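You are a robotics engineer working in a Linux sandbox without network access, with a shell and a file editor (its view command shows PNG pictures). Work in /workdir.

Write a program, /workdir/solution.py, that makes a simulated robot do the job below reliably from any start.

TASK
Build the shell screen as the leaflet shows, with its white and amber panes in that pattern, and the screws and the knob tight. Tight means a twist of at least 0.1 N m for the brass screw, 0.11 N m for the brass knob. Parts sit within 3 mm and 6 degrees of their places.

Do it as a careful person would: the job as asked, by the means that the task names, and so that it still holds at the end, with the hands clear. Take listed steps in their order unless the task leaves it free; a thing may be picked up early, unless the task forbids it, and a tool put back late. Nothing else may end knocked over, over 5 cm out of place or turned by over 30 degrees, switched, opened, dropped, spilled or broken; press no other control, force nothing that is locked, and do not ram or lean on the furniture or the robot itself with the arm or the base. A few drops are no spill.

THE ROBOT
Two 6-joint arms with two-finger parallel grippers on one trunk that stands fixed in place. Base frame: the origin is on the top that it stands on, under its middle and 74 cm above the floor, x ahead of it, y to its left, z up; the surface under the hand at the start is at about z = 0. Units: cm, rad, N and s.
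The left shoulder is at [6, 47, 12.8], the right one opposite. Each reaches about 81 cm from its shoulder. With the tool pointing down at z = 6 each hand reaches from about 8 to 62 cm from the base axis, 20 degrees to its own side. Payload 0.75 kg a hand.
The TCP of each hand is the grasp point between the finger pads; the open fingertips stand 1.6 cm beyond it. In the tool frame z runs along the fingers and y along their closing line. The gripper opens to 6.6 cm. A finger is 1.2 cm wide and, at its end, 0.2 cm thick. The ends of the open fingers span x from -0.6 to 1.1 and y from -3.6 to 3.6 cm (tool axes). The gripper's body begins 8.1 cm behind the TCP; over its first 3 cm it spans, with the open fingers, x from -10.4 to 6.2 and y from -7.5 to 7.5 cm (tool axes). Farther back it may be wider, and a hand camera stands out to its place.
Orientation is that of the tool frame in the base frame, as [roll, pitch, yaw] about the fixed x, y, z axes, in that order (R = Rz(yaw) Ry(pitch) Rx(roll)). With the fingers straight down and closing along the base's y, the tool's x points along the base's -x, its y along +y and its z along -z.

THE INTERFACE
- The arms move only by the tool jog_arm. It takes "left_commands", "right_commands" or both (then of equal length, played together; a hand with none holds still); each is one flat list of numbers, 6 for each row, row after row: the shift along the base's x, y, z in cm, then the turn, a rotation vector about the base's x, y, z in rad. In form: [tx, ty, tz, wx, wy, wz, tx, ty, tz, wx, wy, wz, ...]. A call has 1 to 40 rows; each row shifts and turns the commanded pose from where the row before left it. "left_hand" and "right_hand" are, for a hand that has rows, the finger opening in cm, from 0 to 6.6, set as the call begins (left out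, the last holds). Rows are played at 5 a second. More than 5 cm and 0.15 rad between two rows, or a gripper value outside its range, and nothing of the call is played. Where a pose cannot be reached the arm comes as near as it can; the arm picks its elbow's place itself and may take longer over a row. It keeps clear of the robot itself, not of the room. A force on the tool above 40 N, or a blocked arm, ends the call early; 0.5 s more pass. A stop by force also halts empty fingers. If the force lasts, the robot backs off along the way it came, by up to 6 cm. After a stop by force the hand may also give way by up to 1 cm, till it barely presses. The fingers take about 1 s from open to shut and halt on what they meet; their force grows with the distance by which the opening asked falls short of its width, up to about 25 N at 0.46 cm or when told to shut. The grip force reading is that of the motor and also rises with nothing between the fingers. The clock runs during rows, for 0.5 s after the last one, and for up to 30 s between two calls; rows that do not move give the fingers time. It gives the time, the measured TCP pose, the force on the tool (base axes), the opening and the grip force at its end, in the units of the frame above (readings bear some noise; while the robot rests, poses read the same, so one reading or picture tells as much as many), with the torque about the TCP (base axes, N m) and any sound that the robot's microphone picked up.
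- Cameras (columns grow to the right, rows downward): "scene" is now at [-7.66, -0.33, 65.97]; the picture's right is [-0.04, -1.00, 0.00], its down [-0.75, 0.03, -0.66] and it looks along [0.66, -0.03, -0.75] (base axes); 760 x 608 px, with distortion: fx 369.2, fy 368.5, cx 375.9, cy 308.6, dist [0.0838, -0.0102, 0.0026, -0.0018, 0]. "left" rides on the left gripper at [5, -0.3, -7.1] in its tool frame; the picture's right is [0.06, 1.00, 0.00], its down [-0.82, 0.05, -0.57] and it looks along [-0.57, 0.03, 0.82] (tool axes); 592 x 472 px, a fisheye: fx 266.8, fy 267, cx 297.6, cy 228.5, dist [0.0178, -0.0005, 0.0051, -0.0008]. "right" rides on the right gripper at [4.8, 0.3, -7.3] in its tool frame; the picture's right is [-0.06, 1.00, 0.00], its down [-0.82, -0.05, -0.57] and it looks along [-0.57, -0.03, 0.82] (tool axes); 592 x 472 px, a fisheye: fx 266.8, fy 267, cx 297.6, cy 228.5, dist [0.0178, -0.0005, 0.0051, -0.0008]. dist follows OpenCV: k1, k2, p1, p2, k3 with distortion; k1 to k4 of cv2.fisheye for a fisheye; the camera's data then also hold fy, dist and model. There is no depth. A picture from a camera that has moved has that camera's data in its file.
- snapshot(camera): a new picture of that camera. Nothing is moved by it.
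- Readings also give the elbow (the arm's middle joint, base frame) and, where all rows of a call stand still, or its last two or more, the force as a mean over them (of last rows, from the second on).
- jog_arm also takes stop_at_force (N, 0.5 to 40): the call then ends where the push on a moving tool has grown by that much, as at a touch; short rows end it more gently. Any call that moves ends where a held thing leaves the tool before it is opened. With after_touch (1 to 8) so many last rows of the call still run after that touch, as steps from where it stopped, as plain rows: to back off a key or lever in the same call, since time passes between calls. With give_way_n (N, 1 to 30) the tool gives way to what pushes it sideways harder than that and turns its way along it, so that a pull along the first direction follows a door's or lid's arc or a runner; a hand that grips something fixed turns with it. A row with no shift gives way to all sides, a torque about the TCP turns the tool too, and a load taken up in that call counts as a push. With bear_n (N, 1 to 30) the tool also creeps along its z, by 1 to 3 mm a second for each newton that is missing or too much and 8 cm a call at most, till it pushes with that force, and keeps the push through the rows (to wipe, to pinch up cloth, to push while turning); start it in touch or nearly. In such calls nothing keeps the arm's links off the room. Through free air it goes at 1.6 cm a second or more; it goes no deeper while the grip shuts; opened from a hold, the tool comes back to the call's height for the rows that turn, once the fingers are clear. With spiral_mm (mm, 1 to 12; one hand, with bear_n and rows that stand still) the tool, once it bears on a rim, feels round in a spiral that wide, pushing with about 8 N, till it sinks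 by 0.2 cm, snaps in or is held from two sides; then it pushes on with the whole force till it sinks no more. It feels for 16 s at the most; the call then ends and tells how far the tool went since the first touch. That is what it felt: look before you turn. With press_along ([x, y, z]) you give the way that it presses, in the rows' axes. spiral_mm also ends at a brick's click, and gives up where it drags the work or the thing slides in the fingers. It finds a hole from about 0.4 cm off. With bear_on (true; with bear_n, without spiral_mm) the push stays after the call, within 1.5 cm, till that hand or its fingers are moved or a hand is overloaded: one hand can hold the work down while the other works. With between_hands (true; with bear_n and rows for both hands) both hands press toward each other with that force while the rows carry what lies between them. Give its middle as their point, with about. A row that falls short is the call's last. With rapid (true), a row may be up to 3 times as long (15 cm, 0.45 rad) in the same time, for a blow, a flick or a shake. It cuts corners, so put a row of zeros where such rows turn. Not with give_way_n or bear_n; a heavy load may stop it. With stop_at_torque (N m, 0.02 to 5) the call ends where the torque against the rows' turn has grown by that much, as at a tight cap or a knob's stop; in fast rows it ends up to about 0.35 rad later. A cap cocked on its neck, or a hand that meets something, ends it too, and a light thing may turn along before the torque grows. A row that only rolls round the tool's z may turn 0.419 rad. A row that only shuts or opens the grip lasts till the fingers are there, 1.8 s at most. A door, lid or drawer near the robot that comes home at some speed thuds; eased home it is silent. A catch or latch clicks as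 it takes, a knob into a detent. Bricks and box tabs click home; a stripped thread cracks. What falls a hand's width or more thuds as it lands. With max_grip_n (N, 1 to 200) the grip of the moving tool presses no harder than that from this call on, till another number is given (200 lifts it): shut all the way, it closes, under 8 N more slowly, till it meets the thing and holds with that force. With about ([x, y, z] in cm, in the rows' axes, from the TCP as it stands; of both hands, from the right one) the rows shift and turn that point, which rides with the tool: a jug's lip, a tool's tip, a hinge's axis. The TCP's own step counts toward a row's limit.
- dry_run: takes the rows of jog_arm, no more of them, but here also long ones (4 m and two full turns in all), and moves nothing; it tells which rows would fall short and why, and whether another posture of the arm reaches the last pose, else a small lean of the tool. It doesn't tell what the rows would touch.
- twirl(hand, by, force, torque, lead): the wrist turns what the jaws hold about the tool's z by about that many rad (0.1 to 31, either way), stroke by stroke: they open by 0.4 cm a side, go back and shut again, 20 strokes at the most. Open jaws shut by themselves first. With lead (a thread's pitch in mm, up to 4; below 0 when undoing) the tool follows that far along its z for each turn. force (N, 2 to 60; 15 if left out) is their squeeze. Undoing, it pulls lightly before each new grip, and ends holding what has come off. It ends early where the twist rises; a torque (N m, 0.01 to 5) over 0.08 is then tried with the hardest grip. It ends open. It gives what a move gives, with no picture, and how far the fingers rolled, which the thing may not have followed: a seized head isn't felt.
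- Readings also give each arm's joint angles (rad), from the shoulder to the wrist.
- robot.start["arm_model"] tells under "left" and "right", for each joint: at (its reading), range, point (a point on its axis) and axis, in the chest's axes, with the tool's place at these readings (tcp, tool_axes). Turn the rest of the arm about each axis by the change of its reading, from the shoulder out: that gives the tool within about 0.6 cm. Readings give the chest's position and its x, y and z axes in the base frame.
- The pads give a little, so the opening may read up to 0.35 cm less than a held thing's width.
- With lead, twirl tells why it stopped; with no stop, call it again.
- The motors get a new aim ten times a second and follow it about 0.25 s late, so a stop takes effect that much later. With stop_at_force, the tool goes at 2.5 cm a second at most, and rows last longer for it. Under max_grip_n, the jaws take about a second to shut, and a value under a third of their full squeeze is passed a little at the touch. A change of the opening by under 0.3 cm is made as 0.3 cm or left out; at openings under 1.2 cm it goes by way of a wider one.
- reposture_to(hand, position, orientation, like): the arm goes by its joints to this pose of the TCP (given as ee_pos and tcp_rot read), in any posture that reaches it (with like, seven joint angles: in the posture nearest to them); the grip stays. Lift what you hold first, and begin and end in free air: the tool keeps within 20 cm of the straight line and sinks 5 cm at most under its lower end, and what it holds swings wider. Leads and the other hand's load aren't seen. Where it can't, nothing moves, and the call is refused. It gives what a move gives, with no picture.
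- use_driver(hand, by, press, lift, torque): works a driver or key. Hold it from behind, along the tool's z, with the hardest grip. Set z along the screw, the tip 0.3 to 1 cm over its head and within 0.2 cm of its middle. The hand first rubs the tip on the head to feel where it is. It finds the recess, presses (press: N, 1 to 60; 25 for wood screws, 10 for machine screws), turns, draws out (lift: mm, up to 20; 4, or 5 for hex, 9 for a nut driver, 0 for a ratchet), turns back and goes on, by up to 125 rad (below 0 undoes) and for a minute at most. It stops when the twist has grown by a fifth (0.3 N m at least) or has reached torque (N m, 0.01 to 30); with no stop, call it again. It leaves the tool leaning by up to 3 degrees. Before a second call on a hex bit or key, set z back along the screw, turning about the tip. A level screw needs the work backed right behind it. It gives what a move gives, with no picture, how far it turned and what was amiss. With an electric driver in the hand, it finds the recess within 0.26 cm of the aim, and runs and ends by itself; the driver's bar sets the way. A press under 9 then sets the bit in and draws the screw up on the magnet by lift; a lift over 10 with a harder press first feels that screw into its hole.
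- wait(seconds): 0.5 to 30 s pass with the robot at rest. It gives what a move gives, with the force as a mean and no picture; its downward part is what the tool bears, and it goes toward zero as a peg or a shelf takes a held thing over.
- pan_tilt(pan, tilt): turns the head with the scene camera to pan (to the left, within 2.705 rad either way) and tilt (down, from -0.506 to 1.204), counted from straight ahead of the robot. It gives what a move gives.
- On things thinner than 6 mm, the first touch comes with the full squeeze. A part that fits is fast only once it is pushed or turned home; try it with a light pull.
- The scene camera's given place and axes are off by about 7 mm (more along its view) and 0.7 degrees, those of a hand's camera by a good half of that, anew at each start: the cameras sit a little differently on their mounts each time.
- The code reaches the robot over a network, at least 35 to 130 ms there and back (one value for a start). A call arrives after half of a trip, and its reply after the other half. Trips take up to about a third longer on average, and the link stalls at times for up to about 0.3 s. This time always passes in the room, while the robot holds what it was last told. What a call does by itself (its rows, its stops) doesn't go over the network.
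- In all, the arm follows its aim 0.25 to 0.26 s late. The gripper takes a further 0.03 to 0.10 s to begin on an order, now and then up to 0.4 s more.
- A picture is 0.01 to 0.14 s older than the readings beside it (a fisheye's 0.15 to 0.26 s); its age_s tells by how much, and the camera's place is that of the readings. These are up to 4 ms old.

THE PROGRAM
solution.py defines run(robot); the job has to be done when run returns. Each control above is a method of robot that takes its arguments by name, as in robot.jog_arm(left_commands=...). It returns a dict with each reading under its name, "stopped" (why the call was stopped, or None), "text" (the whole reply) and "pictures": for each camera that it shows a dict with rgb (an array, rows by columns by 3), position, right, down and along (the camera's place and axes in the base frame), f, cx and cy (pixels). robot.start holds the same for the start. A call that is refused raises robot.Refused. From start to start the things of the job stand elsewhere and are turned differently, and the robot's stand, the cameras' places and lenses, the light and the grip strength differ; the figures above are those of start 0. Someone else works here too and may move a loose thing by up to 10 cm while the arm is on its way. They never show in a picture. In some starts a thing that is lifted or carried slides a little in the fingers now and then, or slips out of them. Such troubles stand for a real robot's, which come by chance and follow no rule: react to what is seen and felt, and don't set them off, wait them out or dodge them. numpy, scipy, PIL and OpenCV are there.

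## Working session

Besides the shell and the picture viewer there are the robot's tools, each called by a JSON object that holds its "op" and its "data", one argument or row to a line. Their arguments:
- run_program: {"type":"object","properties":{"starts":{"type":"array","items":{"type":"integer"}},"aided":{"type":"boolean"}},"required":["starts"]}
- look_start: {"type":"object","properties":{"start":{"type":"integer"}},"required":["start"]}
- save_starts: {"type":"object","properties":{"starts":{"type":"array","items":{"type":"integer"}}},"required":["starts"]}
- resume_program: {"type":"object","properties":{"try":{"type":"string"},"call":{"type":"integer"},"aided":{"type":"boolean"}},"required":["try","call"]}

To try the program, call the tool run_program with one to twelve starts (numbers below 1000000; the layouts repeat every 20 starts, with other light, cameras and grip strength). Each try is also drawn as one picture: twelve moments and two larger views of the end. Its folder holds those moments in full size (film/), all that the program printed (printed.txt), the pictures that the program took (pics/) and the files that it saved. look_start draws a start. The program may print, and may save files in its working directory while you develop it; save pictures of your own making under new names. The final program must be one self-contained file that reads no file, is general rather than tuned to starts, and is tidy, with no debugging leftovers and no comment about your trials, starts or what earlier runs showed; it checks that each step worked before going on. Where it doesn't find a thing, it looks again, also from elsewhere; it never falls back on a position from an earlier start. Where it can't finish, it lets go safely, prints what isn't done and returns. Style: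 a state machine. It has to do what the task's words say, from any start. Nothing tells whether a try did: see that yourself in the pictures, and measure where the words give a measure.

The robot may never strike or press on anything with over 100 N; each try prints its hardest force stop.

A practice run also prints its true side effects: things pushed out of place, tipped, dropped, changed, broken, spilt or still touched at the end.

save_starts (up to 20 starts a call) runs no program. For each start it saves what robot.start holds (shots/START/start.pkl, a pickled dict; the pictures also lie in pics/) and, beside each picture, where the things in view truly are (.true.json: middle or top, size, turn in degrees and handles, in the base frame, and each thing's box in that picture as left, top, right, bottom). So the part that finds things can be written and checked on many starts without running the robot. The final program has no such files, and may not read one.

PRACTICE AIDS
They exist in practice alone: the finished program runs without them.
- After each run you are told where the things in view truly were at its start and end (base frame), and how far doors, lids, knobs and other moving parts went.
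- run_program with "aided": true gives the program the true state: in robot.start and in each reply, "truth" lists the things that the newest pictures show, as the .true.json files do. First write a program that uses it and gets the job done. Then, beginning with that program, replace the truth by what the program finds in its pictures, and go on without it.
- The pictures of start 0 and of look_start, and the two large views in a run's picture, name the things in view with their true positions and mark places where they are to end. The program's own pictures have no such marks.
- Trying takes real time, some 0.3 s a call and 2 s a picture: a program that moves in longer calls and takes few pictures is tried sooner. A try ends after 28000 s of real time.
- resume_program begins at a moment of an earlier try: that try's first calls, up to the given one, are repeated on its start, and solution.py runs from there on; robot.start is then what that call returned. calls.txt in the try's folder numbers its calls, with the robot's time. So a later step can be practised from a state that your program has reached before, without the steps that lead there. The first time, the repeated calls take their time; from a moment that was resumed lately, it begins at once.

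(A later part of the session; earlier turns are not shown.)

```bash
cd /workdir; sed -n 1,360p src/d_job.py
```

```text
# ---------------------------------------------------------------------------------------------
# The parts and the leaflet's steps
# ---------------------------------------------------------------------------------------------

# What a search looks for, its model (none for the part itself), the places on it for parts,
# and the turns to try where its footprint does not tell them apart.
Stand = namedtuple("Stand", "footprint shape places turns", defaults=[None, [pose()], [pose()]])
# grip: the hand's pose at the part's place. thickness: the part's size between the fingers.
# entry: the height of its foot where it first meets the screen. twist: N m at which turning ends.
# lying: the pose of its model at its place.
Kind = namedtuple("Kind", "name side pieces stand grip thickness entry twist lying", defaults=[None, np.eye(4)])
Step = namedtuple("Step", "kind seat deed", defaults=["fit the"])

RAIL_FOOT = 16.15
RAIL_TOP = RAIL_FOOT + RAIL_HEIGHT
PAD_MIDDLE = 0.35
HANDLE_MIDDLE = 6.9


def pine_stand(length, width, height, *layout):
    """Only the top of a stand offers edges, as its sides may lie in deep shade."""
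    top, sides = slab(length / 2, width / 2, height - 0.01, height, PINE), slab(length / 2, width / 2, 0, height - 0.01, SHADE)
    return Stand(Footprint(length, width, height, PINE), Shape([top], [sides]), *layout)


ON_RACK = pine_stand(23.2, 7.85, 1.53, [pose(x, 0, 0, np.pi / 2) for x in range(-10, 11, 4)])
ON_HOLDER = pine_stand(3.62, 4.02, 1.93, [pose(z=0.08)], [pose(yaw=k * np.pi / 8) for k in range(8)])
ON_BLOCK = pine_stand(6.62, 2.84, 0.88, [pose(-1.745), pose(1.745)])

GROOVED_POST = Kind("post", "left", POST, ON_HOLDER, hand(PAD_MIDDLE, 0, 14.7), 1.6, BASE_TOP)
WHITE_PANE = Kind("white pane", "left", pane(WHITE), ON_RACK, hand(PAD_MIDDLE, 0, 6.4), 0.25, POST_TOP)
AMBER_PANE = WHITE_PANE._replace(name="amber pane", pieces=pane(AMBER))
CROSS_BAR = Kind("cross bar", "right", BAR, Stand(Footprint(5.4, 1.4, 1.55, WOOD)),
                 hand(PAD_MIDDLE, 0, 2.1), 1.15, POST_TOP)
TOP_RAIL = Kind("top rail", "right", RAIL, Stand(Footprint(24.1, 2.5, 1.7, WOOD)),
                hand(PAD_MIDDLE, 0, 2.05), 2.5, POST_TOP)
BRASS_SCREW = Kind("screw", "right", SCREW, ON_BLOCK, hand(0.1, 0, 3.0), 1.08, RAIL_TOP, 0.05)
BRASS_KNOB = Kind("knob", "right", KNOB, Stand(Footprint(2.4, 2.4, 2.0, BRASS)),
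                  hand(0.1, 0, 2.1), 2.56, RAIL_FOOT + STUD_TOP, 0.14)
SCREWDRIVER = Kind("screwdriver", "right", DRIVER, Stand(Footprint(5.4, 3.2, 3.0, HANDLE), turns=[pose(), HALF_TURN]),
                   hand(0.1, 0, 1.88, np.pi), 3.3, RAIL_TOP + SCREW_HEAD, 0.16,
                   twist([HANDLE_MIDDLE, 0, 1.0, 0, 0.09 - np.pi / 2, 0]))


def across_bays(kinds, height):
    return [Step(kind, pose(x, 0, height)) for kind, x in zip(kinds, (-BAY, 0, BAY))]


LEAFLET = [Step(GROOVED_POST, pose(x, 0, BASE_TOP - TENON)) for x in (-BAY / 2, BAY / 2)]
LEAFLET += across_bays([WHITE_PANE, AMBER_PANE, WHITE_PANE], 2.93)
LEAFLET += across_bays([CROSS_BAR] * 3, 8.98)
LEAFLET += across_bays([AMBER_PANE, WHITE_PANE, AMBER_PANE], 10.55)
LEAFLET += [Step(TOP_RAIL, pose(z=RAIL_FOOT))]
LEAFLET += [Step(BRASS_SCREW, pose(x, 0, RAIL_TOP - SHANK)) for x in (-SCREW_HOLE, SCREW_HOLE)]
LEAFLET += [Step(SCREWDRIVER, pose(x, 0, SCREWDRIVER.entry, np.pi), "tighten a screw with the")
            for x in (-SCREW_HOLE, SCREW_HOLE)]
LEAFLET += [Step(SCREWDRIVER, None, "put back the"), Step(BRASS_KNOB, pose(z=RAIL_TOP))]


# ---------------------------------------------------------------------------------------------
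# The job
# ---------------------------------------------------------------------------------------------

State = Enum("State", "CALIBRATE PARK FIND GRASP STAND_UP CARRY INSERT FASTEN TIGHTEN STOW CHECK "
                      "RECOVER GIVE_UP FINISH DONE")

PATIENCE = 6
CLEAR_HEIGHT = 23.0
LOWEST_IN_BAY = 13.2
PIVOT = np.array([0, 0, 0.2])
PIVOT_GRIP = 12
PIVOT_LEAN = 0.32
PRESS = 0.5
STEEPEST_TILT = 1.42
SURE_STAND = 0.68
IN_STAND = spread(0.2, 0.2, 0.04, 0.01, 0.01, 0.05)
VIEW_MISMATCH = spread(0.03, 0.03, 0.08, 0.002, 0.002, 0.004)
AIM_SHIFTS = [(0, 0)] * 2 + [0.1 * direction(k * 2.4) for k in range(6)]

# Where the frame may stand for the left arm, the best first: its near post's x and y, and its yaw.
BERTHS = [(12.8, 0, 0.28), (12.8, 0, 0.24), (12.8, 0, 0.2), (12.8, 2, 0.08), (12.8, 3.3, 0)]


def tow_path(frame, post, goal):
    """Poses of the frame as its end post (at x = post) is drawn to a point and the other end trails.

    A long tow keeps some pull on the frame, which takes the trailing end away from the trays.
    """
    path, point, yaw = [frame], carry(frame, (post, 0, 0))[:2], heading(frame)
    outward = np.pi * (post < 0)
    while (distance := np.linalg.norm(goal - point)) > 0.05:
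        off_axis = wrap(np.arctan2(*(goal - point)[::-1]) - yaw - outward)
        if distance > 13:
            off_axis = np.clip(off_axis, -1.3, 1.3)
        point = point + min(0.8, distance) * direction(yaw + outward + off_axis)
        yaw += min(0.8, distance) * np.sin(off_axis) / (2 * END_POST)
        path.append(pose(*point, 0, yaw) @ pose(-post))
    return path


def slant_of(held):
    """The angle by which a held screwdriver's tip stands off the hand's axis."""
    x, y, z = held[:3, 3] - PIVOT
    return np.arctan2(np.hypot(x, y), z)


def swing_of(held):
    """The part of that angle that comes of pivoting between the pads."""
    x, _, z = held[:3, 3] - PIVOT
    return np.arctan2(x, z)


def swung(held, swing):
    """A held screwdriver's pose once it has pivoted to this angle and leans towards neither pad."""
    x, y, z = held[:3, 3] - PIVOT
    turn = Rotation.from_euler("yxy", [-swing_of(held), np.arctan2(y, np.hypot(x, z)), swing])
    return twist([*PIVOT, *turn.as_rotvec()]) @ pose(*-PIVOT) @ held


class Job:
    """The state machine. Each state's method does its work and gives the next state.

    A setback leads by RECOVER and PARK to the stage that the present step has reached.
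    """

    def __init__(self, robot):
        self.robot = robot
        self.arms = {side: Arm(robot, side) for side in ("left", "right")}
        self.world = Calibration(robot, self.arms)
        self.screen = Shape(FRAME)
        self.berths = {}
        self.done = 0
        self.stage = State.CALIBRATE
        self.setbacks = 0
        self.place = None
        self.stands = []
        self.held = None
        self.driver_home = None

    def run(self, state=State.CALIBRATE):
        while state is not State.DONE:
            try:
                state = getattr(self, state.name.lower())()
            except (Trouble, self.robot.Refused) as trouble:
                print(f"{state.name}: {trouble}")
                self.setbacks += 1
                if self.setbacks <= PATIENCE:
                    state = State.RECOVER
                else:
                    state = State.GIVE_UP if self.setbacks <= 2 * PATIENCE else State.DONE
        if self.done < len(LEAFLET):
            print("Not done:", ", ".join(f"{step.deed} {step.kind.name}" for step in LEAFLET[self.done:]))

    @property
    def step(self):
        return LEAFLET[min(self.done, len(LEAFLET) - 1)]

    @property
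    def kind(self):
        return self.step.kind

    @property
    def arm(self):
        return self.arms[self.kind.side]

    @property
    def helper(self):
        return next(arm for arm in self.arms.values() if arm is not self.arm)

    @property
    def seat(self):
        return self.world.frame @ self.step.seat

    def reach_stage(self, stage):
        self.stage = stage
        return stage

    def count_step(self):
        """The present step is done: the model of the screen grows by its part."""
        self.done += 1
        self.setbacks = 0
        built = [piece for step in LEAFLET[:self.done] if step.kind is not SCREWDRIVER
                 for piece in moved(step.kind.pieces, step.seat)]
        self.screen = Shape(FRAME + [piece for piece in built if piece[1] == WOOD],
                            [piece for piece in built if piece[1] != WOOD])
        self.stage = State.FIND

    # ----- Ways through the room

    def travel(self, arm, goal, height=CLEAR_HEIGHT, **options):
        """Up, across and down."""
        ends = [raised(end, max(0, height - end[2, 3])) for end in (arm.tool, goal)]
        arm.move(*map(arm.leaning, ends), goal, **options)

    def withdraw(self, arm):
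        """Parks an arm, with what it holds, out of the other's way and out of the head's view."""
        rest, height = hand(22, 31 * arm.sign, 26, -0.6 * arm.sign), CLEAR_HEIGHT
        if arm is self.arm and self.held is not None:
            height = max(self.kind.entry + 1.6 + self.held[2, 3], 20)
            rest = hand(15, 20 * arm.sign, height)
        if np.linalg.norm(gap(rest, arm.tool)[:3]) > 2:
            self.travel(arm, rest, height)

    def surveys(self, arm, places):
        """Views of the table, each with the arm that took it: from the head, then from a hand."""
        yield self.world.overview(), None
        for x, y in places:
            self.travel(arm, hand(x, y * arm.sign, 26, 0, 0.1), width=WIDE_OPEN)
            yield arm.look(), arm

    # ----- The frame

    def find_frame(self):
        last = self.world.frame
        for view, arm in self.surveys(self.helper, [(16, 8), (24, 14)]):
            for guess in [last, *search(view, Footprint(24.5, 9.2, 2.9, WOOD), 0, (8, 52, -24, 24), 2)]:
                turned = np.cos(heading(guess) - heading(last)) < 0
                self.world.set_frame(guess @ HALF_TURN if turned else guess, 0.5, 0.04)
                if self.world.sight_frame(view, self.screen, arm):
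                    return
        self.world.set_frame(last, 0.5, 0.04)
        raise Trouble("the frame is not to be seen")

    def sight_frame(self, arm):
        if not self.world.sight_frame(arm.look(), self.screen, arm):
            raise Trouble("the frame is not where it was")

    def choose_berths(self, view):
        """For each arm, the best berth whose outer edge is bare table."""
        for corners, _ in FRAME:
            view.hide(carry(self.world.frame, corners))
        for arm in self.arms.values():
            berths = [pose(x, y * arm.sign, 0, yaw * arm.sign) @ pose(END_POST) for x, y, yaw in BERTHS]
            edge = np.linspace((-4, 5.6 * arm.sign, 0), (12.8, 5.6 * arm.sign, 0), 30)
            pixels = view.project(np.array([carry(berth, edge) for berth in berths]))
            blocked = (view.shows(pixels) * (sample(likeness(view.rgb, TABLE), pixels) < 0.5)).sum(1)
            self.berths[arm.side] = berths[np.argmin(np.maximum(blocked, 1))]

    def calibrate(self):
        """Finds each camera's place on its hand, then the joints' offsets from views of the frame."""
        self.world = Calibration(self.robot, self.arms)
        for arm in self.arms.values():
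            self.travel(arm, hand(10, 22 * arm.sign, 6, 0, -0.4))
            covariance = spread(0.35, 0.35, 0.35, 0.008, 0.008, 0.008)
            for width in (WIDE_OPEN, 2):
                arm.grip(width)
                covariance = arm.fit_fingers(covariance)
            self.world.set_mount(arm, covariance)
            self.withdraw(arm)
        self.find_frame()
        for arm in self.arms.values():
            frame = self.world.frame
            for turn, distance, tilt, height in ((0.5, 18, 0.45, 22), (0, 12, 0.1, 23), (-0.5, 18, 0.3, 27)):
                yaw = arm.bearing(frame) + turn * arm.sign
                arm.move(hand(*(frame[:2, 3] - distance * direction(yaw)), height, yaw, tilt), width=WIDE_OPEN)
                self.sight_frame(arm)
            self.withdraw(arm)
        view = self.world.overview()
        if not self.world.sight_frame(view, self.screen):
            raise Trouble("the frame has moved")
        self.choose_berths(view)
        ends = carry(self.world.frame, [(-END_POST, 0, 0), (END_POST, 0, 0)])[:, :2]
        if np.linalg.norm(ends - BERTHS[0][:2], axis=1).argmin():
            self.world.turn_frame_round()
        self.stage = State.FIND
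        return State.PARK

    def tow_reach(self, way, arm, *poses):
        """As much of the frame's way as an arm can go with all these poses (in the frame's axes) in reach."""
        return list(itertools.takewhile(lambda frame: all(arm.chain.reaches(frame @ each) for each in poses), way))

    def tow(self, post, goal):
        """Draws the end post at x = post towards a point, with the arm and the grip that get farthest."""
        railed = any(step.kind is TOP_RAIL for step in LEAFLET[:self.done])
        height, thickness = (RAIL_TOP + 0.1, TOP_RAIL.thickness) if railed else (POST_TOP - 2.3, 1.6)
        arms = [self.helper, self.arm] if self.held is None else [self.helper]
        plans = [(arm, hand(post, 0, height, 0, tilt), hand(post - 15 * tilt, 0, height + 5.5, 0, 1.6 * tilt))
                 for tilt in (0, 0.15, 0.3) for arm in arms]
        way = tow_path(self.world.frame, post, goal)
        arm, grip, over = max(plans, key=lambda plan: len(self.tow_reach(way, *plan)))
        self.withdraw(self.helper if arm is self.arm else self.arm)
        self.travel(arm, self.world.frame @ over, height + 5.5, width=5)
        self.sight_frame(arm)
        way = [frame @ grip for frame in self.tow_reach(tow_path(self.world.frame, post, goal), arm, grip, over)]
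        if not way:
            raise Trouble("the frame is out of reach")
        arm.move(raised(way[0], 1.5), way[0])
        arm.settle(way[0], sideways=0.15)
        arm.grip(0)
        if abs(arm.width - thickness) > 0.4:
            raise Trouble("the fingers missed the frame")
        arm.follow(way, touching=True)
        arm.move(pose(*0.7 * gap(way[-1], arm.tool)[:2]) @ way[-1], step=0.5, touching=True)
        self.world.set_frame(arm.tool @ inverse(grip), 0.6, 0.06)
        arm.grip(5)
        arm.move(self.world.frame @ over)
        self.sight_frame(arm)
        self.withdraw(arm)

    def park(self):
        """Brings the frame close, with its far end on the side of the arm that is to work."""
        for tolerance in np.linspace(0.8, 2, 7) + (self.kind.twist is not None):
            ends = [carry(frame, [(-END_POST, 0, 0), (END_POST, 0, 0)])[:, :2]
                    for frame in (self.world.frame, self.berths[self.arm.side])]
            (near, far), (near_goal, far_goal) = ends
            far_goal = near + 2 * END_POST * (far_goal - near) / np.linalg.norm(far_goal - near)
            if np.linalg.norm(near - near_goal) > tolerance + 0.2:
                self.tow(-END_POST, near_goal)
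            elif np.linalg.norm(far - far_goal) > tolerance:
                self.tow(END_POST, far_goal)
            else:
                return self.stage
        raise Trouble("the frame would not go where the arms reach it")

    # ----- Fetching a part

    def facing(self, place):
        """A part's place, turned as far as its shape allows towards a straight wrist."""
        off = wrap(heading(place @ self.kind.grip @ DOWNWARD) - self.arm.bearing(place))
        if self.kind is SCREWDRIVER:
            return place @ pose(yaw=np.clip(off, -ROLL_RANGE, ROLL_RANGE) - off)
        return place @ pose(yaw=(0 if self.kind.twist else wrap(2 * off) / 2) - off)

    def over_place(self, place, height=0.0):
        """The hand's pose for a grasp of the part at a place, or that much over it."""
        return self.arm.leaning(raised(self.facing(place) @ self.kind.grip, height))

    def resting_doubt(self, shift, rise):
        """The doubt about the stand's place, or about the part's if it has none."""
        return spread(shift, shift, rise, 0.007, 0.007, min(0.15, 2 * shift / self.kind.stand.footprint.length))

    def candidates(self, view):
        """Where a view shows parts of the wanted kind, each with its stand, in the order to take them."""
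        stand, shape = self.kind.stand, Shape(moved(self.kind.pieces, self.kind.lying))
        for corners, _ in (slab(12.5, 5, 0, BASE_TOP), slab(12.1, 1.3, 0, 21)):
            view.hide(carry(self.world.frame, corners))
        area = (6, 56, *sorted((2 * self.arm.sign, 56 * self.arm.sign)))
        found = []
        for rough in search(view, stand.footprint, TRAY_FLOOR, area, 5):
            stands, doubt = [], self.resting_doubt(0.5, 0.1)
            if stand.shape:
                rough, _, score = best_fit(view, stand.shape, rough @ stand.turns, doubt)
                if score < SURE_STAND:
                    continue
                stands, doubt = [(stand.shape, rough)], IN_STAND
            fits = [best_fit(view, shape, rough @ place @ stand.turns, doubt, stands) for place in stand.places]
            found += [(each, stands) for each in fits if each.score > 0.4 or self.kind is BRASS_SCREW]
        found.sort(key=lambda each: -each[0].score)
        if self.kind is GROOVED_POST:
            found.sort(key=lambda each: (each[0].score < 0.6, round(each[0].pose[0, 3] / 5)))
        return [(each.pose, stands) for each, stands in found[:4]]

    def sight_place(self, shift, rise):
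        """Fits the stand and then the part from the hand over them. Tells whether the part is there."""
        view, doubt, stand = self.arm.look(), self.resting_doubt(shift, rise), self.kind.stand
        if stand.shape:
            found = best_fit(view, stand.shape, self.stands[0][1] @ stand.turns, doubt)
            if found.score < SURE_STAND:
                return False
            self.place = min(found.pose @ stand.places, key=lambda each: np.linalg.norm(gap(each, self.place)[:3]))
```

```bash
cd /workdir; sed -n 360,710p src/d_job.py
```

```text
            self.place = min(found.pose @ stand.places, key=lambda each: np.linalg.norm(gap(each, self.place)[:3]))
            self.stands, doubt = [(stand.shape, found.pose)], IN_STAND
        shape = Shape(moved(self.kind.pieces, self.kind.lying))
        found = best_fit(view, shape, self.place @ stand.turns, doubt, self.stands)
        self.place = pose(*found.pose[:3, 3], heading(found.pose))
        return found.score > 0.58

    def find(self):
        for view, _ in self.surveys(self.arm, [(20, 30), (28, 38), (26, 20)]):
            for self.place, self.stands in self.candidates(view):
                self.travel(self.arm, self.over_place(self.place, 6), width=min(self.kind.thickness + 3, WIDE_OPEN))
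                if self.sight_place(0.4, 0.15):
                    return State.GRASP
        raise Trouble(f"no {self.kind.name} is to be found")

    def gripping(self):
        return max(0.05, self.kind.thickness - 0.5) < self.arm.width < self.kind.thickness + 0.25

    def slip_doubt(self):
        """How the held part may have shifted in the fingers, as a covariance in its own axes."""
        to_part = adjoint(inverse(self.held) @ pose(z=1))
        lengthwise = 0.03 if self.kind is BRASS_SCREW else 0.1
        turns = (0.02, 0.03, 0.03) if self.kind is SCREWDRIVER else (0.015, 0.03, 0.01)
        return to_part @ spread(0.12, 0.03, lengthwise, *turns) @ to_part.T

    def find_held(self, *views):
        """Finds the part in the fingers: near where it was, or else farther off. Each view refines the last.

        The screwdriver's handle is not quite round, so its shaft in the first view has the last word.
        """
        tool, driver, behind = self.arm.tool, self.kind is SCREWDRIVER, [(self.screen, self.world.frame)]
        swings = [swung(self.held, swing) for swing in np.arange(-0.2, 1.9, 0.2) if driver]
        for guesses, widening, least_score in (([self.held], 1, 0.55), ([self.held, *swings], 12, 0.43)):
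            places, doubt, score = tool @ guesses, widening * self.slip_doubt(), 0
            for view in views:
                found = best_fit(view, Shape(self.kind.pieces), places, doubt, behind)
                if found.score > 0.43:
                    places, score = [found.pose], max(score, found.score)
                    doubt = self.slip_doubt() if driver else found.covariance + VIEW_MISMATCH
            if score > least_score:
                break
        else:
            raise Trouble(f"the {self.kind.name} is not as it was in the fingers")
        if driver and (found := fit(views[0], Shape(SHAFT, DRIVER), places[0], doubt / 2, behind)).score > 0.5:
            places = [found.pose]
        self.held = inverse(tool) @ places[0]

    def grasp(self):
        arm, kind = self.arm, self.kind
        arm.move(self.over_place(self.place, 3), width=kind.thickness + 2)
        if not self.sight_place(0.2, 0.08):
            raise Trouble(f"the {kind.name} is gone")
        goal = self.over_place(self.place)
        arm.move(raised(goal, 0.8), step=1)
        arm.move(goal, step=0.6)
        arm.settle(goal, sideways=0.1, upward=0.15)
        miss = untwist(inverse(self.facing(self.place) @ kind.grip) @ arm.tool)
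        arm.grip(0)
        if not self.gripping():
            raise Trouble(f"the fingers missed the {kind.name}")
        self.held = inverse(kind.grip @ twist(miss * [1, 0, 1, 0, 1, 0])) @ kind.lying
        self.stage = State.CARRY
        if kind is SCREWDRIVER:
            self.stage = State.STOW if self.step.seat is None else State.STAND_UP
            self.driver_home = self.place if self.driver_home is None else self.driver_home
        arm.move(raised(arm.tool, 4), step=1)
        self.find_held(arm.look())
        return self.stage

    # ----- Fitting a part

    def over_seat(self, height, shift=(0, 0)):
        """The hand's pose that has the part's foot at a height over its seat. Round parts go straight down."""
        place, foot = self.seat @ pose(*shift, height - self.step.seat[2, 3]), self.held[:3, 3]
        return self.arm.leaning(place @ (DOWNWARD @ pose(*-foot) if self.kind.twist else inverse(self.held)), foot)

    def foot(self):
        """The height of the held part's foot."""
        return (self.arm.tool @ self.held)[2, 3] - self.world.frame[2, 3]

    def watch(self, height, aside=0):
        """Puts the idle hand where it sees the screen from the side, about the seat and this height."""
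        sign, along = self.helper.sign, np.clip(self.step.seat[0, 3], -BAY, BAY) + aside
        height = max(13, height + (10 if self.kind.twist else 6))
        goal = self.world.frame @ hand(along, 16 * sign, height, -sign * np.pi / 2, 0.65)
        if np.linalg.norm(gap(goal, self.helper.tool)[:3]) > 1:
            self.helper.move(goal, width=WIDE_OPEN)

    def sight_both(self):
        """Finds the screen and the held part in the views of both hands."""
        self.world.loosen_frame(0.05, 0.004)
        views = {arm: arm.look() for arm in (self.arm, self.helper)}
        seen = False
        for arm, view in views.items():
            view.camera = arm.tool @ arm.mount
            self.arm.hide_fingers(view)
            part = (Shape(self.kind.pieces), self.arm.tool @ self.held)
            seen |= self.world.sight_frame(view, self.screen, arm, [part])
        if not seen:
            raise Trouble("the frame is not where it was")
        views[self.arm].camera = self.arm.tool @ self.arm.mount
        self.find_held(*views.values())

    def carry(self):
        arm, kind = self.arm, self.kind
        self.watch(kind.entry)
        hover = self.over_seat(kind.entry + 1.6)
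        if kind is GROOVED_POST:
            self.travel(arm, self.over_seat(kind.entry + 1.6, (0, 8)), hover[2, 3])
            arm.move(hover)
        else:
            self.travel(arm, hover, hover[2, 3] + 0.8)
        self.sight_both()
        return State.TIGHTEN if kind is SCREWDRIVER else State.INSERT

    def aim(self, shift):
        """Lines the held part up just over its seat."""
        arm, entry = self.arm, self.kind.entry
        hover = self.over_seat(entry + 0.5, shift)
        if np.linalg.norm(gap(hover, arm.tool)[3:]) > 0.012 or self.foot() > entry + 1:
            arm.move(hover, step=0.6)
        for last in (False, True):
            foot = self.held[:3, 3]
            arm.line_up(foot, carry(self.over_seat(entry, shift), foot), 0.5)
            if not last:
                self.sight_both()

    def let_go(self, stage):
        """Opens the fingers. Without the part in them, the step goes on from this stage."""
        self.held, self.stage = None, stage
        self.arm.grip(min(self.kind.thickness + 1.5, WIDE_OPEN))

    def insert(self):
        arm, kind, seat = self.arm, self.kind, self.step.seat[2, 3]
        for shift in AIM_SHIFTS:
            self.aim(shift)
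            arm.dip(self.foot() - kind.entry + 0.7)
            self.sight_both()
            if self.foot() < kind.entry - 0.3:
                lowest = seat + 0.1 if kind.twist else max(seat - 0.6, LOWEST_IN_BAY - self.held[2, 3])
                arm.move(self.over_seat(lowest), step=0.4 if kind.twist else 0.8, touching=True)
                if self.foot() < max(seat + 0.95, lowest + 0.6):
                    break
            arm.dip(self.foot() - kind.entry - 0.5)
        else:
            raise Trouble(f"the {kind.name} would not go in")
        if kind.twist:
            return self.reach_stage(State.FASTEN)
        self.let_go(State.CHECK)
        arm.move(raised(arm.tool, max(3, 21 - arm.tool[2, 3])), step=1.5)
        return State.CHECK

    def fasten(self):
        """Runs a screw or the knob down with the fingers, stroke by stroke, until the twist rises.

        The hand bears down on the knob, so that the frame does not turn along.
        """
        arm, kind = self.arm, self.kind
        self.withdraw(self.helper)
        if self.held is not None:
            arm.roll(ROLL_RANGE, 0.2)
            self.let_go(State.FASTEN)
        else:
            self.travel(arm, arm.leaning(self.seat @ kind.grip @ pose(z=-2)), width=kind.thickness + 1.5)
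        for stroke in range(12):
            arm.roll(-ROLL_RANGE, 0.4)
            self.world.loosen_frame(0.1, 0.008)
            self.sight_frame(arm)
            seat = pose(*self.seat[:3, 3], heading(arm.tool @ DOWNWARD))
            grip = arm.leaning(raised(seat @ kind.grip, 0.2 + max(0, 0.35 - 0.09 * stroke)), (0, 0, FINGERTIP))
            arm.settle(grip, (0, 0, FINGERTIP), upward=0.1)
            arm.grip(0)
            if not self.gripping():
                raise Trouble(f"the fingers missed the {kind.name}")
            if kind is BRASS_KNOB:
                arm.dip(0.6)
            tight = all(arm.roll(ROLL_RANGE, pace, stop_at_torque=kind.twist) for pace in (0.2, 0.1))
            self.let_go(State.CHECK if tight else State.FASTEN)
            if kind is BRASS_KNOB:
                arm.dip(-0.4)
            if tight:
                break
        else:
            if kind is BRASS_KNOB:
                raise Trouble("the knob does not get tight")
        arm.move(arm.leaning(raised(arm.tool, 3)), step=1.5)
        return State.CHECK

    def inspect(self, aside):
        """Fits the part in its seat: a round one from above, others from the side."""
        kind, eye = self.kind, self.arm if self.kind.twist else self.helper
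        if kind.twist:
            self.travel(eye, eye.leaning(self.seat @ pose(yaw=aside) @ kind.grip @ pose(z=-3.5)))
        else:
            self.withdraw(self.arm)
            self.watch(max(corners[:, 2].max() for corners, _ in moved(kind.pieces, self.step.seat)), 4 * aside)
        view = eye.look()
        self.world.loosen_frame(0.1, 0.008)
        if not self.world.sight_frame(view, self.screen, eye):
            raise Trouble("the frame is not where it was")
        return fit(view, Shape(kind.pieces), self.seat, spread(0.1, 0.05, 0.4, 0.01, 0.02, 0.01),
                   [(self.screen, self.world.frame)])

    def check(self):
        """Makes sure, from up to three sides, that the part is in its seat and all the way down."""
        kind, seen = self.kind, False
        for found in map(self.inspect, (0, 1, -1)):
            if found.score > (0.38 if kind.twist else 0.53):
                seen = True
                if gap(found.pose, self.seat)[2] < 0.3:
                    break
        else:
            self.stage = (State.FASTEN if kind.twist else State.CHECK) if seen else State.FIND
            raise Trouble(f"the {kind.name} is not {'quite home' if seen else 'in its seat'}")
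        self.withdraw(self.arm)
        helper = self.helper
        self.count_step()
        if self.done == len(LEAFLET):
            return State.FINISH
        if self.arm is helper:
            self.withdraw(helper)
        return State.PARK

    # ----- The screwdriver

    def on_tip(self, spot, yaw, tilt, swing):
        """The hand's pose that has the screwdriver's tip on a spot, at this angle to the fingers."""
        turned = hand(yaw=yaw, tilt=tilt)
        return pose(*(spot - (turned @ swung(self.held, swing))[:3, 3])) @ turned

    def stand_up(self):
        """Sets the screwdriver on its tip and swings the hand up in stages, so that it pivots in a light grip.

        It leans the way it is to pivot, so that the push on its tip helps.
        """
        arm, spot = self.arm, np.r_[self.driver_home[:2, 3] + (0, 7), TRAY_FLOOR]
        yaw = arm.bearing(self.driver_home) + 1.65
        self.travel(arm, hand(*spot[:2], 14, yaw), 14)
        self.find_held(arm.look())
        for _ in range(8):
            swing = swing_of(self.held)
            if (abs(swing) < 0.035 and slant_of(self.held) < 0.06) or swing > STEEPEST_TILT + 0.12:
                break
            stages = [(min(each + np.clip(4 * swing, -PIVOT_LEAN, PIVOT_LEAN), STEEPEST_TILT), each)
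                      for each in np.linspace(swing, max(swing - 0.45, 0.2 * swing), 9)]
            arm.move(*(self.on_tip(spot + [0, 0, height], yaw, *stages[0]) for height in (2, 1)))
            arm.grip(0, PIVOT_GRIP)
            way = [self.on_tip(spot - [0, 0, PRESS], yaw, *stage) for stage in stages]
            arm.follow([*(raised(way[0], height) for height in (1, 0.6, 0.3, 0, 0)), *way], touching=True)
            arm.grip(0)
            arm.move(raised(arm.tool, 2), step=1)
            self.held = swung(self.held, stages[-1][1])
            self.find_held(arm.look())
        if slant_of(self.held) > 0.08:
            self.lay_driver_down()
            raise Trouble("the screwdriver has to be taken anew")
        return self.reach_stage(State.CARRY)

    def drive(self):
        """Presses the screwdriver down and turns it. Tells whether the screw stopped it."""
        self.arm.dip(self.foot() - self.kind.entry + 1)
        return self.arm.roll(ROLL_RANGE, 0.12, self.held[:3, 3], stop_at_torque=self.kind.twist)

    def tighten(self):
        for shift in AIM_SHIFTS:
            self.aim(shift)
            if abs(swing_of(self.held)) > 0.09 or slant_of(self.held) > 0.125:
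                self.stage = State.STAND_UP
                raise Trouble("the screwdriver has tilted in the fingers")
            tight = self.drive() and self.drive()
            self.arm.dip(-1)
            self.world.loosen_frame(0.25, 0.025)
            if tight:
                break
        else:
            raise Trouble("the screw does not get tight")
        self.count_step()
        return self.reach_stage(State.STOW if self.step.seat is None else State.CARRY)

    def lay_driver_down(self):
        """Sets the screwdriver's tip where it lay and lowers the handle, which pivots in a light grip."""
        arm, home = self.arm, self.facing(self.driver_home)
        spot, yaw = np.r_[carry(home, (HANDLE_MIDDLE, 0, 0))[:2], TRAY_FLOOR], heading(home) + np.pi
        way = [self.on_tip(spot - [0, 0, 0.1], yaw, min(0, swing / 2 - PIVOT_LEAN), swing)
               for swing in np.linspace(min(swing_of(self.held), STEEPEST_TILT), STEEPEST_TILT, 26)]
        way = [raised(each, max(0, TRAY_FLOOR + FINGERTIP + 0.35 - each[2, 3])) for each in way]
        self.travel(arm, raised(way[0], 3), RAIL_TOP + 9.5)
        arm.move(raised(way[0], 0.9), step=1)
        arm.grip(0, PIVOT_GRIP)
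        arm.move(way[0], step=0.4, touching=True)
        arm.follow(way, touching=True)
        self.let_go(State.FIND)
        arm.move(raised(arm.tool, 6), step=1)

    def stow(self):
        self.lay_driver_down()
        self.place, self.stands = self.driver_home, []
        seen, off = self.sight_place(0.8, 0.2), gap(self.place, self.driver_home)
        if self.setbacks == 0 and not (seen and np.hypot(*off[:2]) < 3.5 and abs(off[5]) < 0.4):
            raise Trouble("the screwdriver is not in its place")
        self.withdraw(self.arm)
        self.count_step()
        return State.PARK

    # ----- Setbacks and the end

    def free_hands(self):
        """Withdraws both hands. Only a part that is carried and still there stays in the fingers."""
        for arm in self.arms.values():
            if arm is self.arm and self.held is not None:
                arm.grip(0)
                if not self.gripping():
                    self.held, self.stage = None, State.FIND
                elif self.stage is State.FASTEN:
                    self.held = None
            if arm is not self.arm or self.held is None:
                arm.grip(min(arm.width + 1.5, WIDE_OPEN))
            arm.bend_elbow()
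            self.withdraw(arm)

    def recover(self):
        self.free_hands()
        if self.stage is State.CALIBRATE:
            return State.CALIBRATE
        self.find_frame()
        return State.PARK

    def give_up(self):
        """Puts a held part back where it came from."""
        self.free_hands()
        if self.held is not None and self.kind is SCREWDRIVER:
            self.lay_driver_down()
        elif self.held is not None:
            goal = self.facing(self.place) @ inverse(self.held)
            self.travel(self.arm, raised(goal, 3), self.kind.entry + 2.4 + self.held[2, 3])
            self.arm.move(raised(goal, 0.2), step=0.6, touching=True)
            self.let_go(State.FIND)
        return State.FINISH

    def finish(self):
        for arm in self.arms.values():
            self.withdraw(arm)
        return State.DONE


def run(robot):
    Job(robot).run()
```

```bash
cd /workdir; cat src/dev.py; cat build.py; cat src/x2.py; ls runs | tail -20; ls runs/040_start22; cat tmp/sum.sh; cat tmp/fv.py
```

```text
# ============================ DEV ONLY ============================
import pickle as _pk, time as _time, traceback as _tb, base64 as _b64, zlib as _zl
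np.set_printoptions(precision=2, suppress=True, linewidth=200)
_LAST = []; _LOG = []; _TRUTH = {}; _N = [0]; _FITS = []; _T0 = _time.time()
def P(m):
    e = Rotation.from_matrix(m[:3, :3]).as_euler('xyz', degrees=True)
    return f"({m[0,3]:.2f},{m[1,3]:.2f},{m[2,3]:.2f}|{e[0]:.1f},{e[1]:.1f},{e[2]:.1f})"
def H(m): return P(m @ DOWNWARD)
def D(d): return f"[{d[0]:.2f} {d[1]:.2f} {d[2]:.2f}|{np.degrees(d[3]):.1f} {np.degrees(d[4]):.1f} {np.degrees(d[5]):.1f}]"
class _Spy:
    def __init__(s, robot): s._r = robot; s.start = robot.start; s.Refused = robot.Refused; s.last = robot.start
    def __getattr__(s, name):
        f = getattr(s._r, name)
        def call(**kw):
            r = f(**kw); _N[0] += 1
            if name != 'snapshot' and name != 'dry_run':
                s.last = r
                extra = [l for l in r['text'].split('\n') if not l.startswith(('left', 'right', 'time_s', 'chest', 'head pan'))]
                extra = [l for l in extra if not l.startswith('stops so far') and l != r['stopped']]
                if extra or r['stopped']: print('   #%d' % _N[0], name, 'STOP' if r['stopped'] else '', (r['stopped'] or '')[:110], ' / '.join(extra)[:300])
            if r.get('truth'): _TRUTH['t'] = r['truth']
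            return r
        return call
_fit0, _align0, _view0, _follow0 = fit, align_edges, View.__init__, Arm.follow
_Rec = namedtuple('_Rec', 'n picture marks camera')
def _vinit(s, picture, camera):
    _view0(s, picture, camera); s.n = _N[0]; s.marks = []; _FITS.append(_Rec(s.n, dict(picture, rgb=cv2.imencode('.png', picture['rgb'])[1]), s.marks, camera))
View.__init__ = _vinit
def align_edges(view, edges, place, guess, covariance):
    f = _align0(view, edges, place, guess, covariance)
    view.marks.append((None, view.project(carry(f.pose, edges.points)).astype(np.float32), f.score)); _LAST.append((f, view.marks[-1]))
    return f
def fit(view, shape, guess, covariance, others=()):
    _LAST.clear(); f = _fit0(view, shape, guess, covariance, others)
    drop = [id(m) for g, m in _LAST if g is not f]; view.marks[:] = [m for m in view.marks if id(m) not in drop]
    name = next((k for k, v in globals().items() if v is shape.pieces or (isinstance(v, Stand) and v.shape is shape)), None) or getattr(shape, 'name', len(shape.pieces))
    if view.fisheye or _VERB: print(f'   #{view.n} fit {name} score {f.score:.2f} at {P(f.pose)} moved {D(untwist(inverse(guess) @ f.pose))} sd {D(np.sqrt(np.diag(f.covariance)))}')
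    _LOG.append(dict(n=view.n, camera=view.camera.copy(), hidden=np.packbits(view.hidden), name=name, shape=(shape.pieces, getattr(shape, 'cover', ())), guess=guess, cov=covariance, others=[(s.pieces, getattr(s, 'cover', ()), p) for s, p in others], pose=f.pose, score=f.score))
    return f
_shape0 = Shape.__init__
def _sinit(s, pieces, cover=()): _shape0(s, pieces, cover); s.cover = cover
Shape.__init__ = _sinit
_VERB = 0
def _follow(s, path, **kw):
    try: _follow0(s, path, **kw)
    finally:
        r = s.robot.last
        print(f"   #{_N[0]} {s.side} -> {H(path[-1])} err {D(gap(s.tool, path[-1]))} F {r[s.side + '_ft_force']} w {s.width} {'T' if kw.get('touching') else ''}")
Arm.follow = _follow
def _tr(name):
    return [(t['centre'], t['yaw'], t['tilt']) for t in _TRUTH.get('t', []) if name in t['name']]
def _tz(arm):
    r = arm.robot.last
    return -Rotation.from_euler('xyz', r[arm.side + '_tcp_rot']).as_matrix()[:, 2] @ r[arm.side + '_torque']
def _after(cls, name, show):
    f = getattr(cls, name)
    def g(s, *a, **kw):
        n = _N[0]; r = f(s, *a, **kw); print(f'   #{_N[0]} {name}', show(s, a, kw, r, _N[0] - n)); return r
    setattr(cls, name, g)
def _foot(j):
    m = inverse(j.seat) @ j.arm.tool @ j.held
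    return f"foot {m[0,3]:.2f} {m[1,3]:.2f} {j.foot() - j.kind.entry:.2f} rot {np.degrees(untwist(m)[3:])} held {j.held[:3, 3]} {_tr(j.kind.name.replace('screwdriver', 'screw')) if j.kind.twist else ''}"
_after(Job, 'sight_both', lambda j, a, kw, r, n: _foot(j))
_after(Job, 'aim', lambda j, a, kw, r, n: f'{np.array(a[0])} calls {n} ' + _foot(j))
_after(Job, "find_held", lambda j, a, kw, r, n: f"held {P(DOWNWARD @ j.held)} " + (str(_tr("driver")) if j.kind is SCREWDRIVER else ""))
_after(Job, 'choose_berths', lambda j, a, kw, r, n: {k: P(v) for k, v in j.berths.items()})
_after(Job, 'drive', lambda j, a, kw, r, n: f'{r} ' + _foot(j))
_after(Arm, 'dip', lambda s, a, kw, r, n: f"{a[0]:.2f} {H(s.tool)} F {s.robot.last[s.side + '_ft_force']}")
_after(Arm, 'grip', lambda s, a, kw, r, n: f"{a} w {s.width} force {s.robot.last[s.side + '_grip_force']}")
_after(Arm, 'roll', lambda s, a, kw, r, n: f"{a[:2]} {kw} -> {r} at {s.joints[ROLL]:.2f} Tz {_tz(s):.3f} {H(s.tool)} w {s.width} {_tr('screw') + _tr('knob') if a[0] < 0 else ''}")
_ff0 = Arm.fit_fingers
def _ff(s, c):
    try: return _ff0(s, c)
    finally: print('   fingers', s.side, 'score %.2f' % _FITS[-1].marks[-1][2], D(untwist(inverse(s.given_mount) @ s.mount)))
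Arm.fit_fingers = _ff
def _dump():
    pics = {}
    for v in _FITS:
        pics[v.n] = dict(v.picture, marks=v.marks, camera=v.camera)
    _pk.dump((pics, _LOG), open('fits.pkl', 'wb'))
    print('calls', _N[0], 'real', round(_time.time() - _T0))
#!/usr/bin/env python3
"""build.py [-u UNTIL] [-r RUN CALL] [-x extra.py] [-f]"""
import argparse,pickle,base64,zlib,glob
p=argparse.ArgumentParser();p.add_argument('-u',type=int,default=99);p.add_argument('-r',nargs=2);p.add_argument('-x');p.add_argument('-f',action='store_true');a=p.parse_args()
rd=lambda f:open('/workdir/src/'+f).read()
s='\n\n'.join(rd(f).rstrip('\n')+'\n' for f in ['a_base.py','b_vision.py','c_arm.py','d_job.py'])
if not a.f:
    res=None
    if a.r:
        st=pickle.load(open(glob.glob(f'/workdir/runs/{a.r[0]}*/states.pkl')[0],'rb')); n,b=st[int(a.r[1])]
        res=(int(a.r[1]),n,base64.b64encode(zlib.compress(b)).decode()); print('resume at',n)
    s+=rd('dev.py')+f'_UNTIL = {a.u}\n_RESUME = {res!r}\n'+rd('x2.py')+(rd(a.x) if a.x else '')
open('/workdir/solution.py','w').write(s); compile(s,'solution.py','exec')
def _state(job):
    for a in job.arms.values(): a.robot = None
    r = job.robot; job.robot = job.world.robot = None
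    cls = (Job, Arm, Calibration, Kinematics, Shape)
    def enc(o):
        if isinstance(o, cls): return ('obj', type(o).__name__, {k: enc(v) for k, v in vars(o).items() if not (type(o) is Calibration and k == 'arms')})
        if isinstance(o, dict): return {k: enc(v) for k, v in o.items()}
        if type(o) in (list, tuple): return type(o)(enc(v) for v in o)
        if isinstance(o, Enum): return ('enum', o.name)
        return o
    b = _pk.dumps(enc(job))
    job.robot = job.world.robot = r
    for a in job.arms.values(): a.robot = r
    return b
def _restore(b, robot):
    def dec(o):
        if type(o) is tuple and o and isinstance(o[0], str) and o[0] == 'obj':
            x = object.__new__(globals()[o[1]]); x.__dict__.update({k: dec(v) for k, v in o[2].items()}); return x
        if type(o) is tuple and o and isinstance(o[0], str) and o[0] == 'enum': return State[o[1]]
        if isinstance(o, dict): return {k: dec(v) for k, v in o.items()}
        if type(o) in (list, tuple): return type(o)(dec(v) for v in o)
        return o
    job = dec(_pk.loads(b)); job.robot = job.world.robot = robot; job.world.arms = job.arms
    for a in job.arms.values(): a.robot = robot
    return job
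_STATES = {}
def _wrap_state(name):
    f = getattr(Job, name)
    def g(job):
        if job.done >= _UNTIL: return State.DONE
        _STATES[_N[0]] = (name, _state(job))
        print(f'== #{_N[0]} t={job.robot.last["time_s"]:.0f} {name.upper()} step {job.done} {LEAFLET[min(job.done, len(LEAFLET) - 1)].kind.name} frame {P(job.world.frame)}')
        return f(job)
    setattr(Job, name, g)
for _s in State:
    if hasattr(Job, _s.name.lower()): _wrap_state(_s.name.lower())
def run(robot):
    robot = _Spy(robot)
    try:
        if _RESUME:
            _N[0], name, b = _RESUME
            job = _restore(_zl.decompress(_b64.b64decode(b)), robot)
            _after_resume(job)
            job.run(State[name.upper()])
        else: Job(robot).run()
    except Exception: _tb.print_exc(file=__import__('sys').stdout)
    _pk.dump(_STATES, open('states.pkl', 'wb'))
    _dump()
def _after_resume(job): pass
034_start4
034_start6
034_start8
034_start9
035_start1
035_start3
035_start5
035_start7
036_start1
036_start3
036_start7
037_start3
038_start3
039_start3
040_start22
040_start24
040_start26
040_start30
040_start31
040_start32
calls.txt
film
film.png
fits.pkl
pics
printed.txt
solution.py
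states.pkl
#!/bin/bash
# sum.sh RUN : troubles, sounds, drives
for d in /workdir/runs/$1*; do echo "--- $d $(tail -1 $d/printed.txt)"; grep -nE "^[A-Z_]+:|heard|^Not done|Traceback|Error|STOP" $d/printed.txt | grep -v "torque grew" | cut -c1-170; grep -E " drive " $d/printed.txt | awk '{printf "%s:%s ", $1, $3} END {print ""}'; done
"""fv.py RUN n1 n2 ... [-z zoom] [-c cols] [--raw] [--crop x0,y0,x1,y1 (rotated coords)] : pictures with fits"""
import sys,pickle,glob,cv2,numpy as np,argparse
p=argparse.ArgumentParser();p.add_argument('run');p.add_argument('n',type=int,nargs='+');p.add_argument('-z',type=float,default=1);p.add_argument('-c',type=int,default=3);p.add_argument('--raw',action='store_true');p.add_argument('--both',action='store_true');p.add_argument('--crop');p.add_argument('-g',type=float,default=1);a=p.parse_args()
pics,log=pickle.load(open(glob.glob(f'/workdir/runs/{a.run}*/fits.pkl')[0],'rb'))
out=[]
for n in a.n:
  for raw in ((1,0) if a.both else (a.raw,)):
    q=pics[n]; im=cv2.imdecode(q["rgb"],1).copy(); h,w=im.shape[:2]; fish=q['model']=='fisheye'
    im=(255*(im/255.)**(1/a.g)).astype(np.uint8)
    if fish: im=im[::-1,::-1]
    x0,y0,x1,y1=map(int,a.crop.split(',')) if a.crop else (0,0,w,h)
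    im=cv2.resize(np.ascontiguousarray(im[y0:y1,x0:x1]),None,fx=a.z,fy=a.z,interpolation=cv2.INTER_CUBIC)
    if not raw:
      for g,f,s in q['marks']:
        for pts,c in ((f,(0,255,0) if s>.5 else (255,0,255)),):
            if fish: pts=[w-1,h-1]-pts
            for x,y in ((pts-[x0,y0]+.5)*a.z-.5).round().astype(int): cv2.circle(im,(int(x),int(y)),1 if a.z>2.5 else 0,c,-1)
    cv2.putText(im,str(n),(3,14),0,.5,(0,255,255),1); out.append(im)
H=max(i.shape[0] for i in out);W=max(i.shape[1] for i in out);c=min(a.c,len(out))
M=np.zeros((H*((len(out)+c-1)//c),W*c,3),np.uint8)
for i,im in enumerate(out): M[i//c*H:i//c*H+im.shape[0],i%c*W:i%c*W+im.shape[1]]=im
cv2.imwrite('/workdir/tmp/a.png',M[...,::-1])
```

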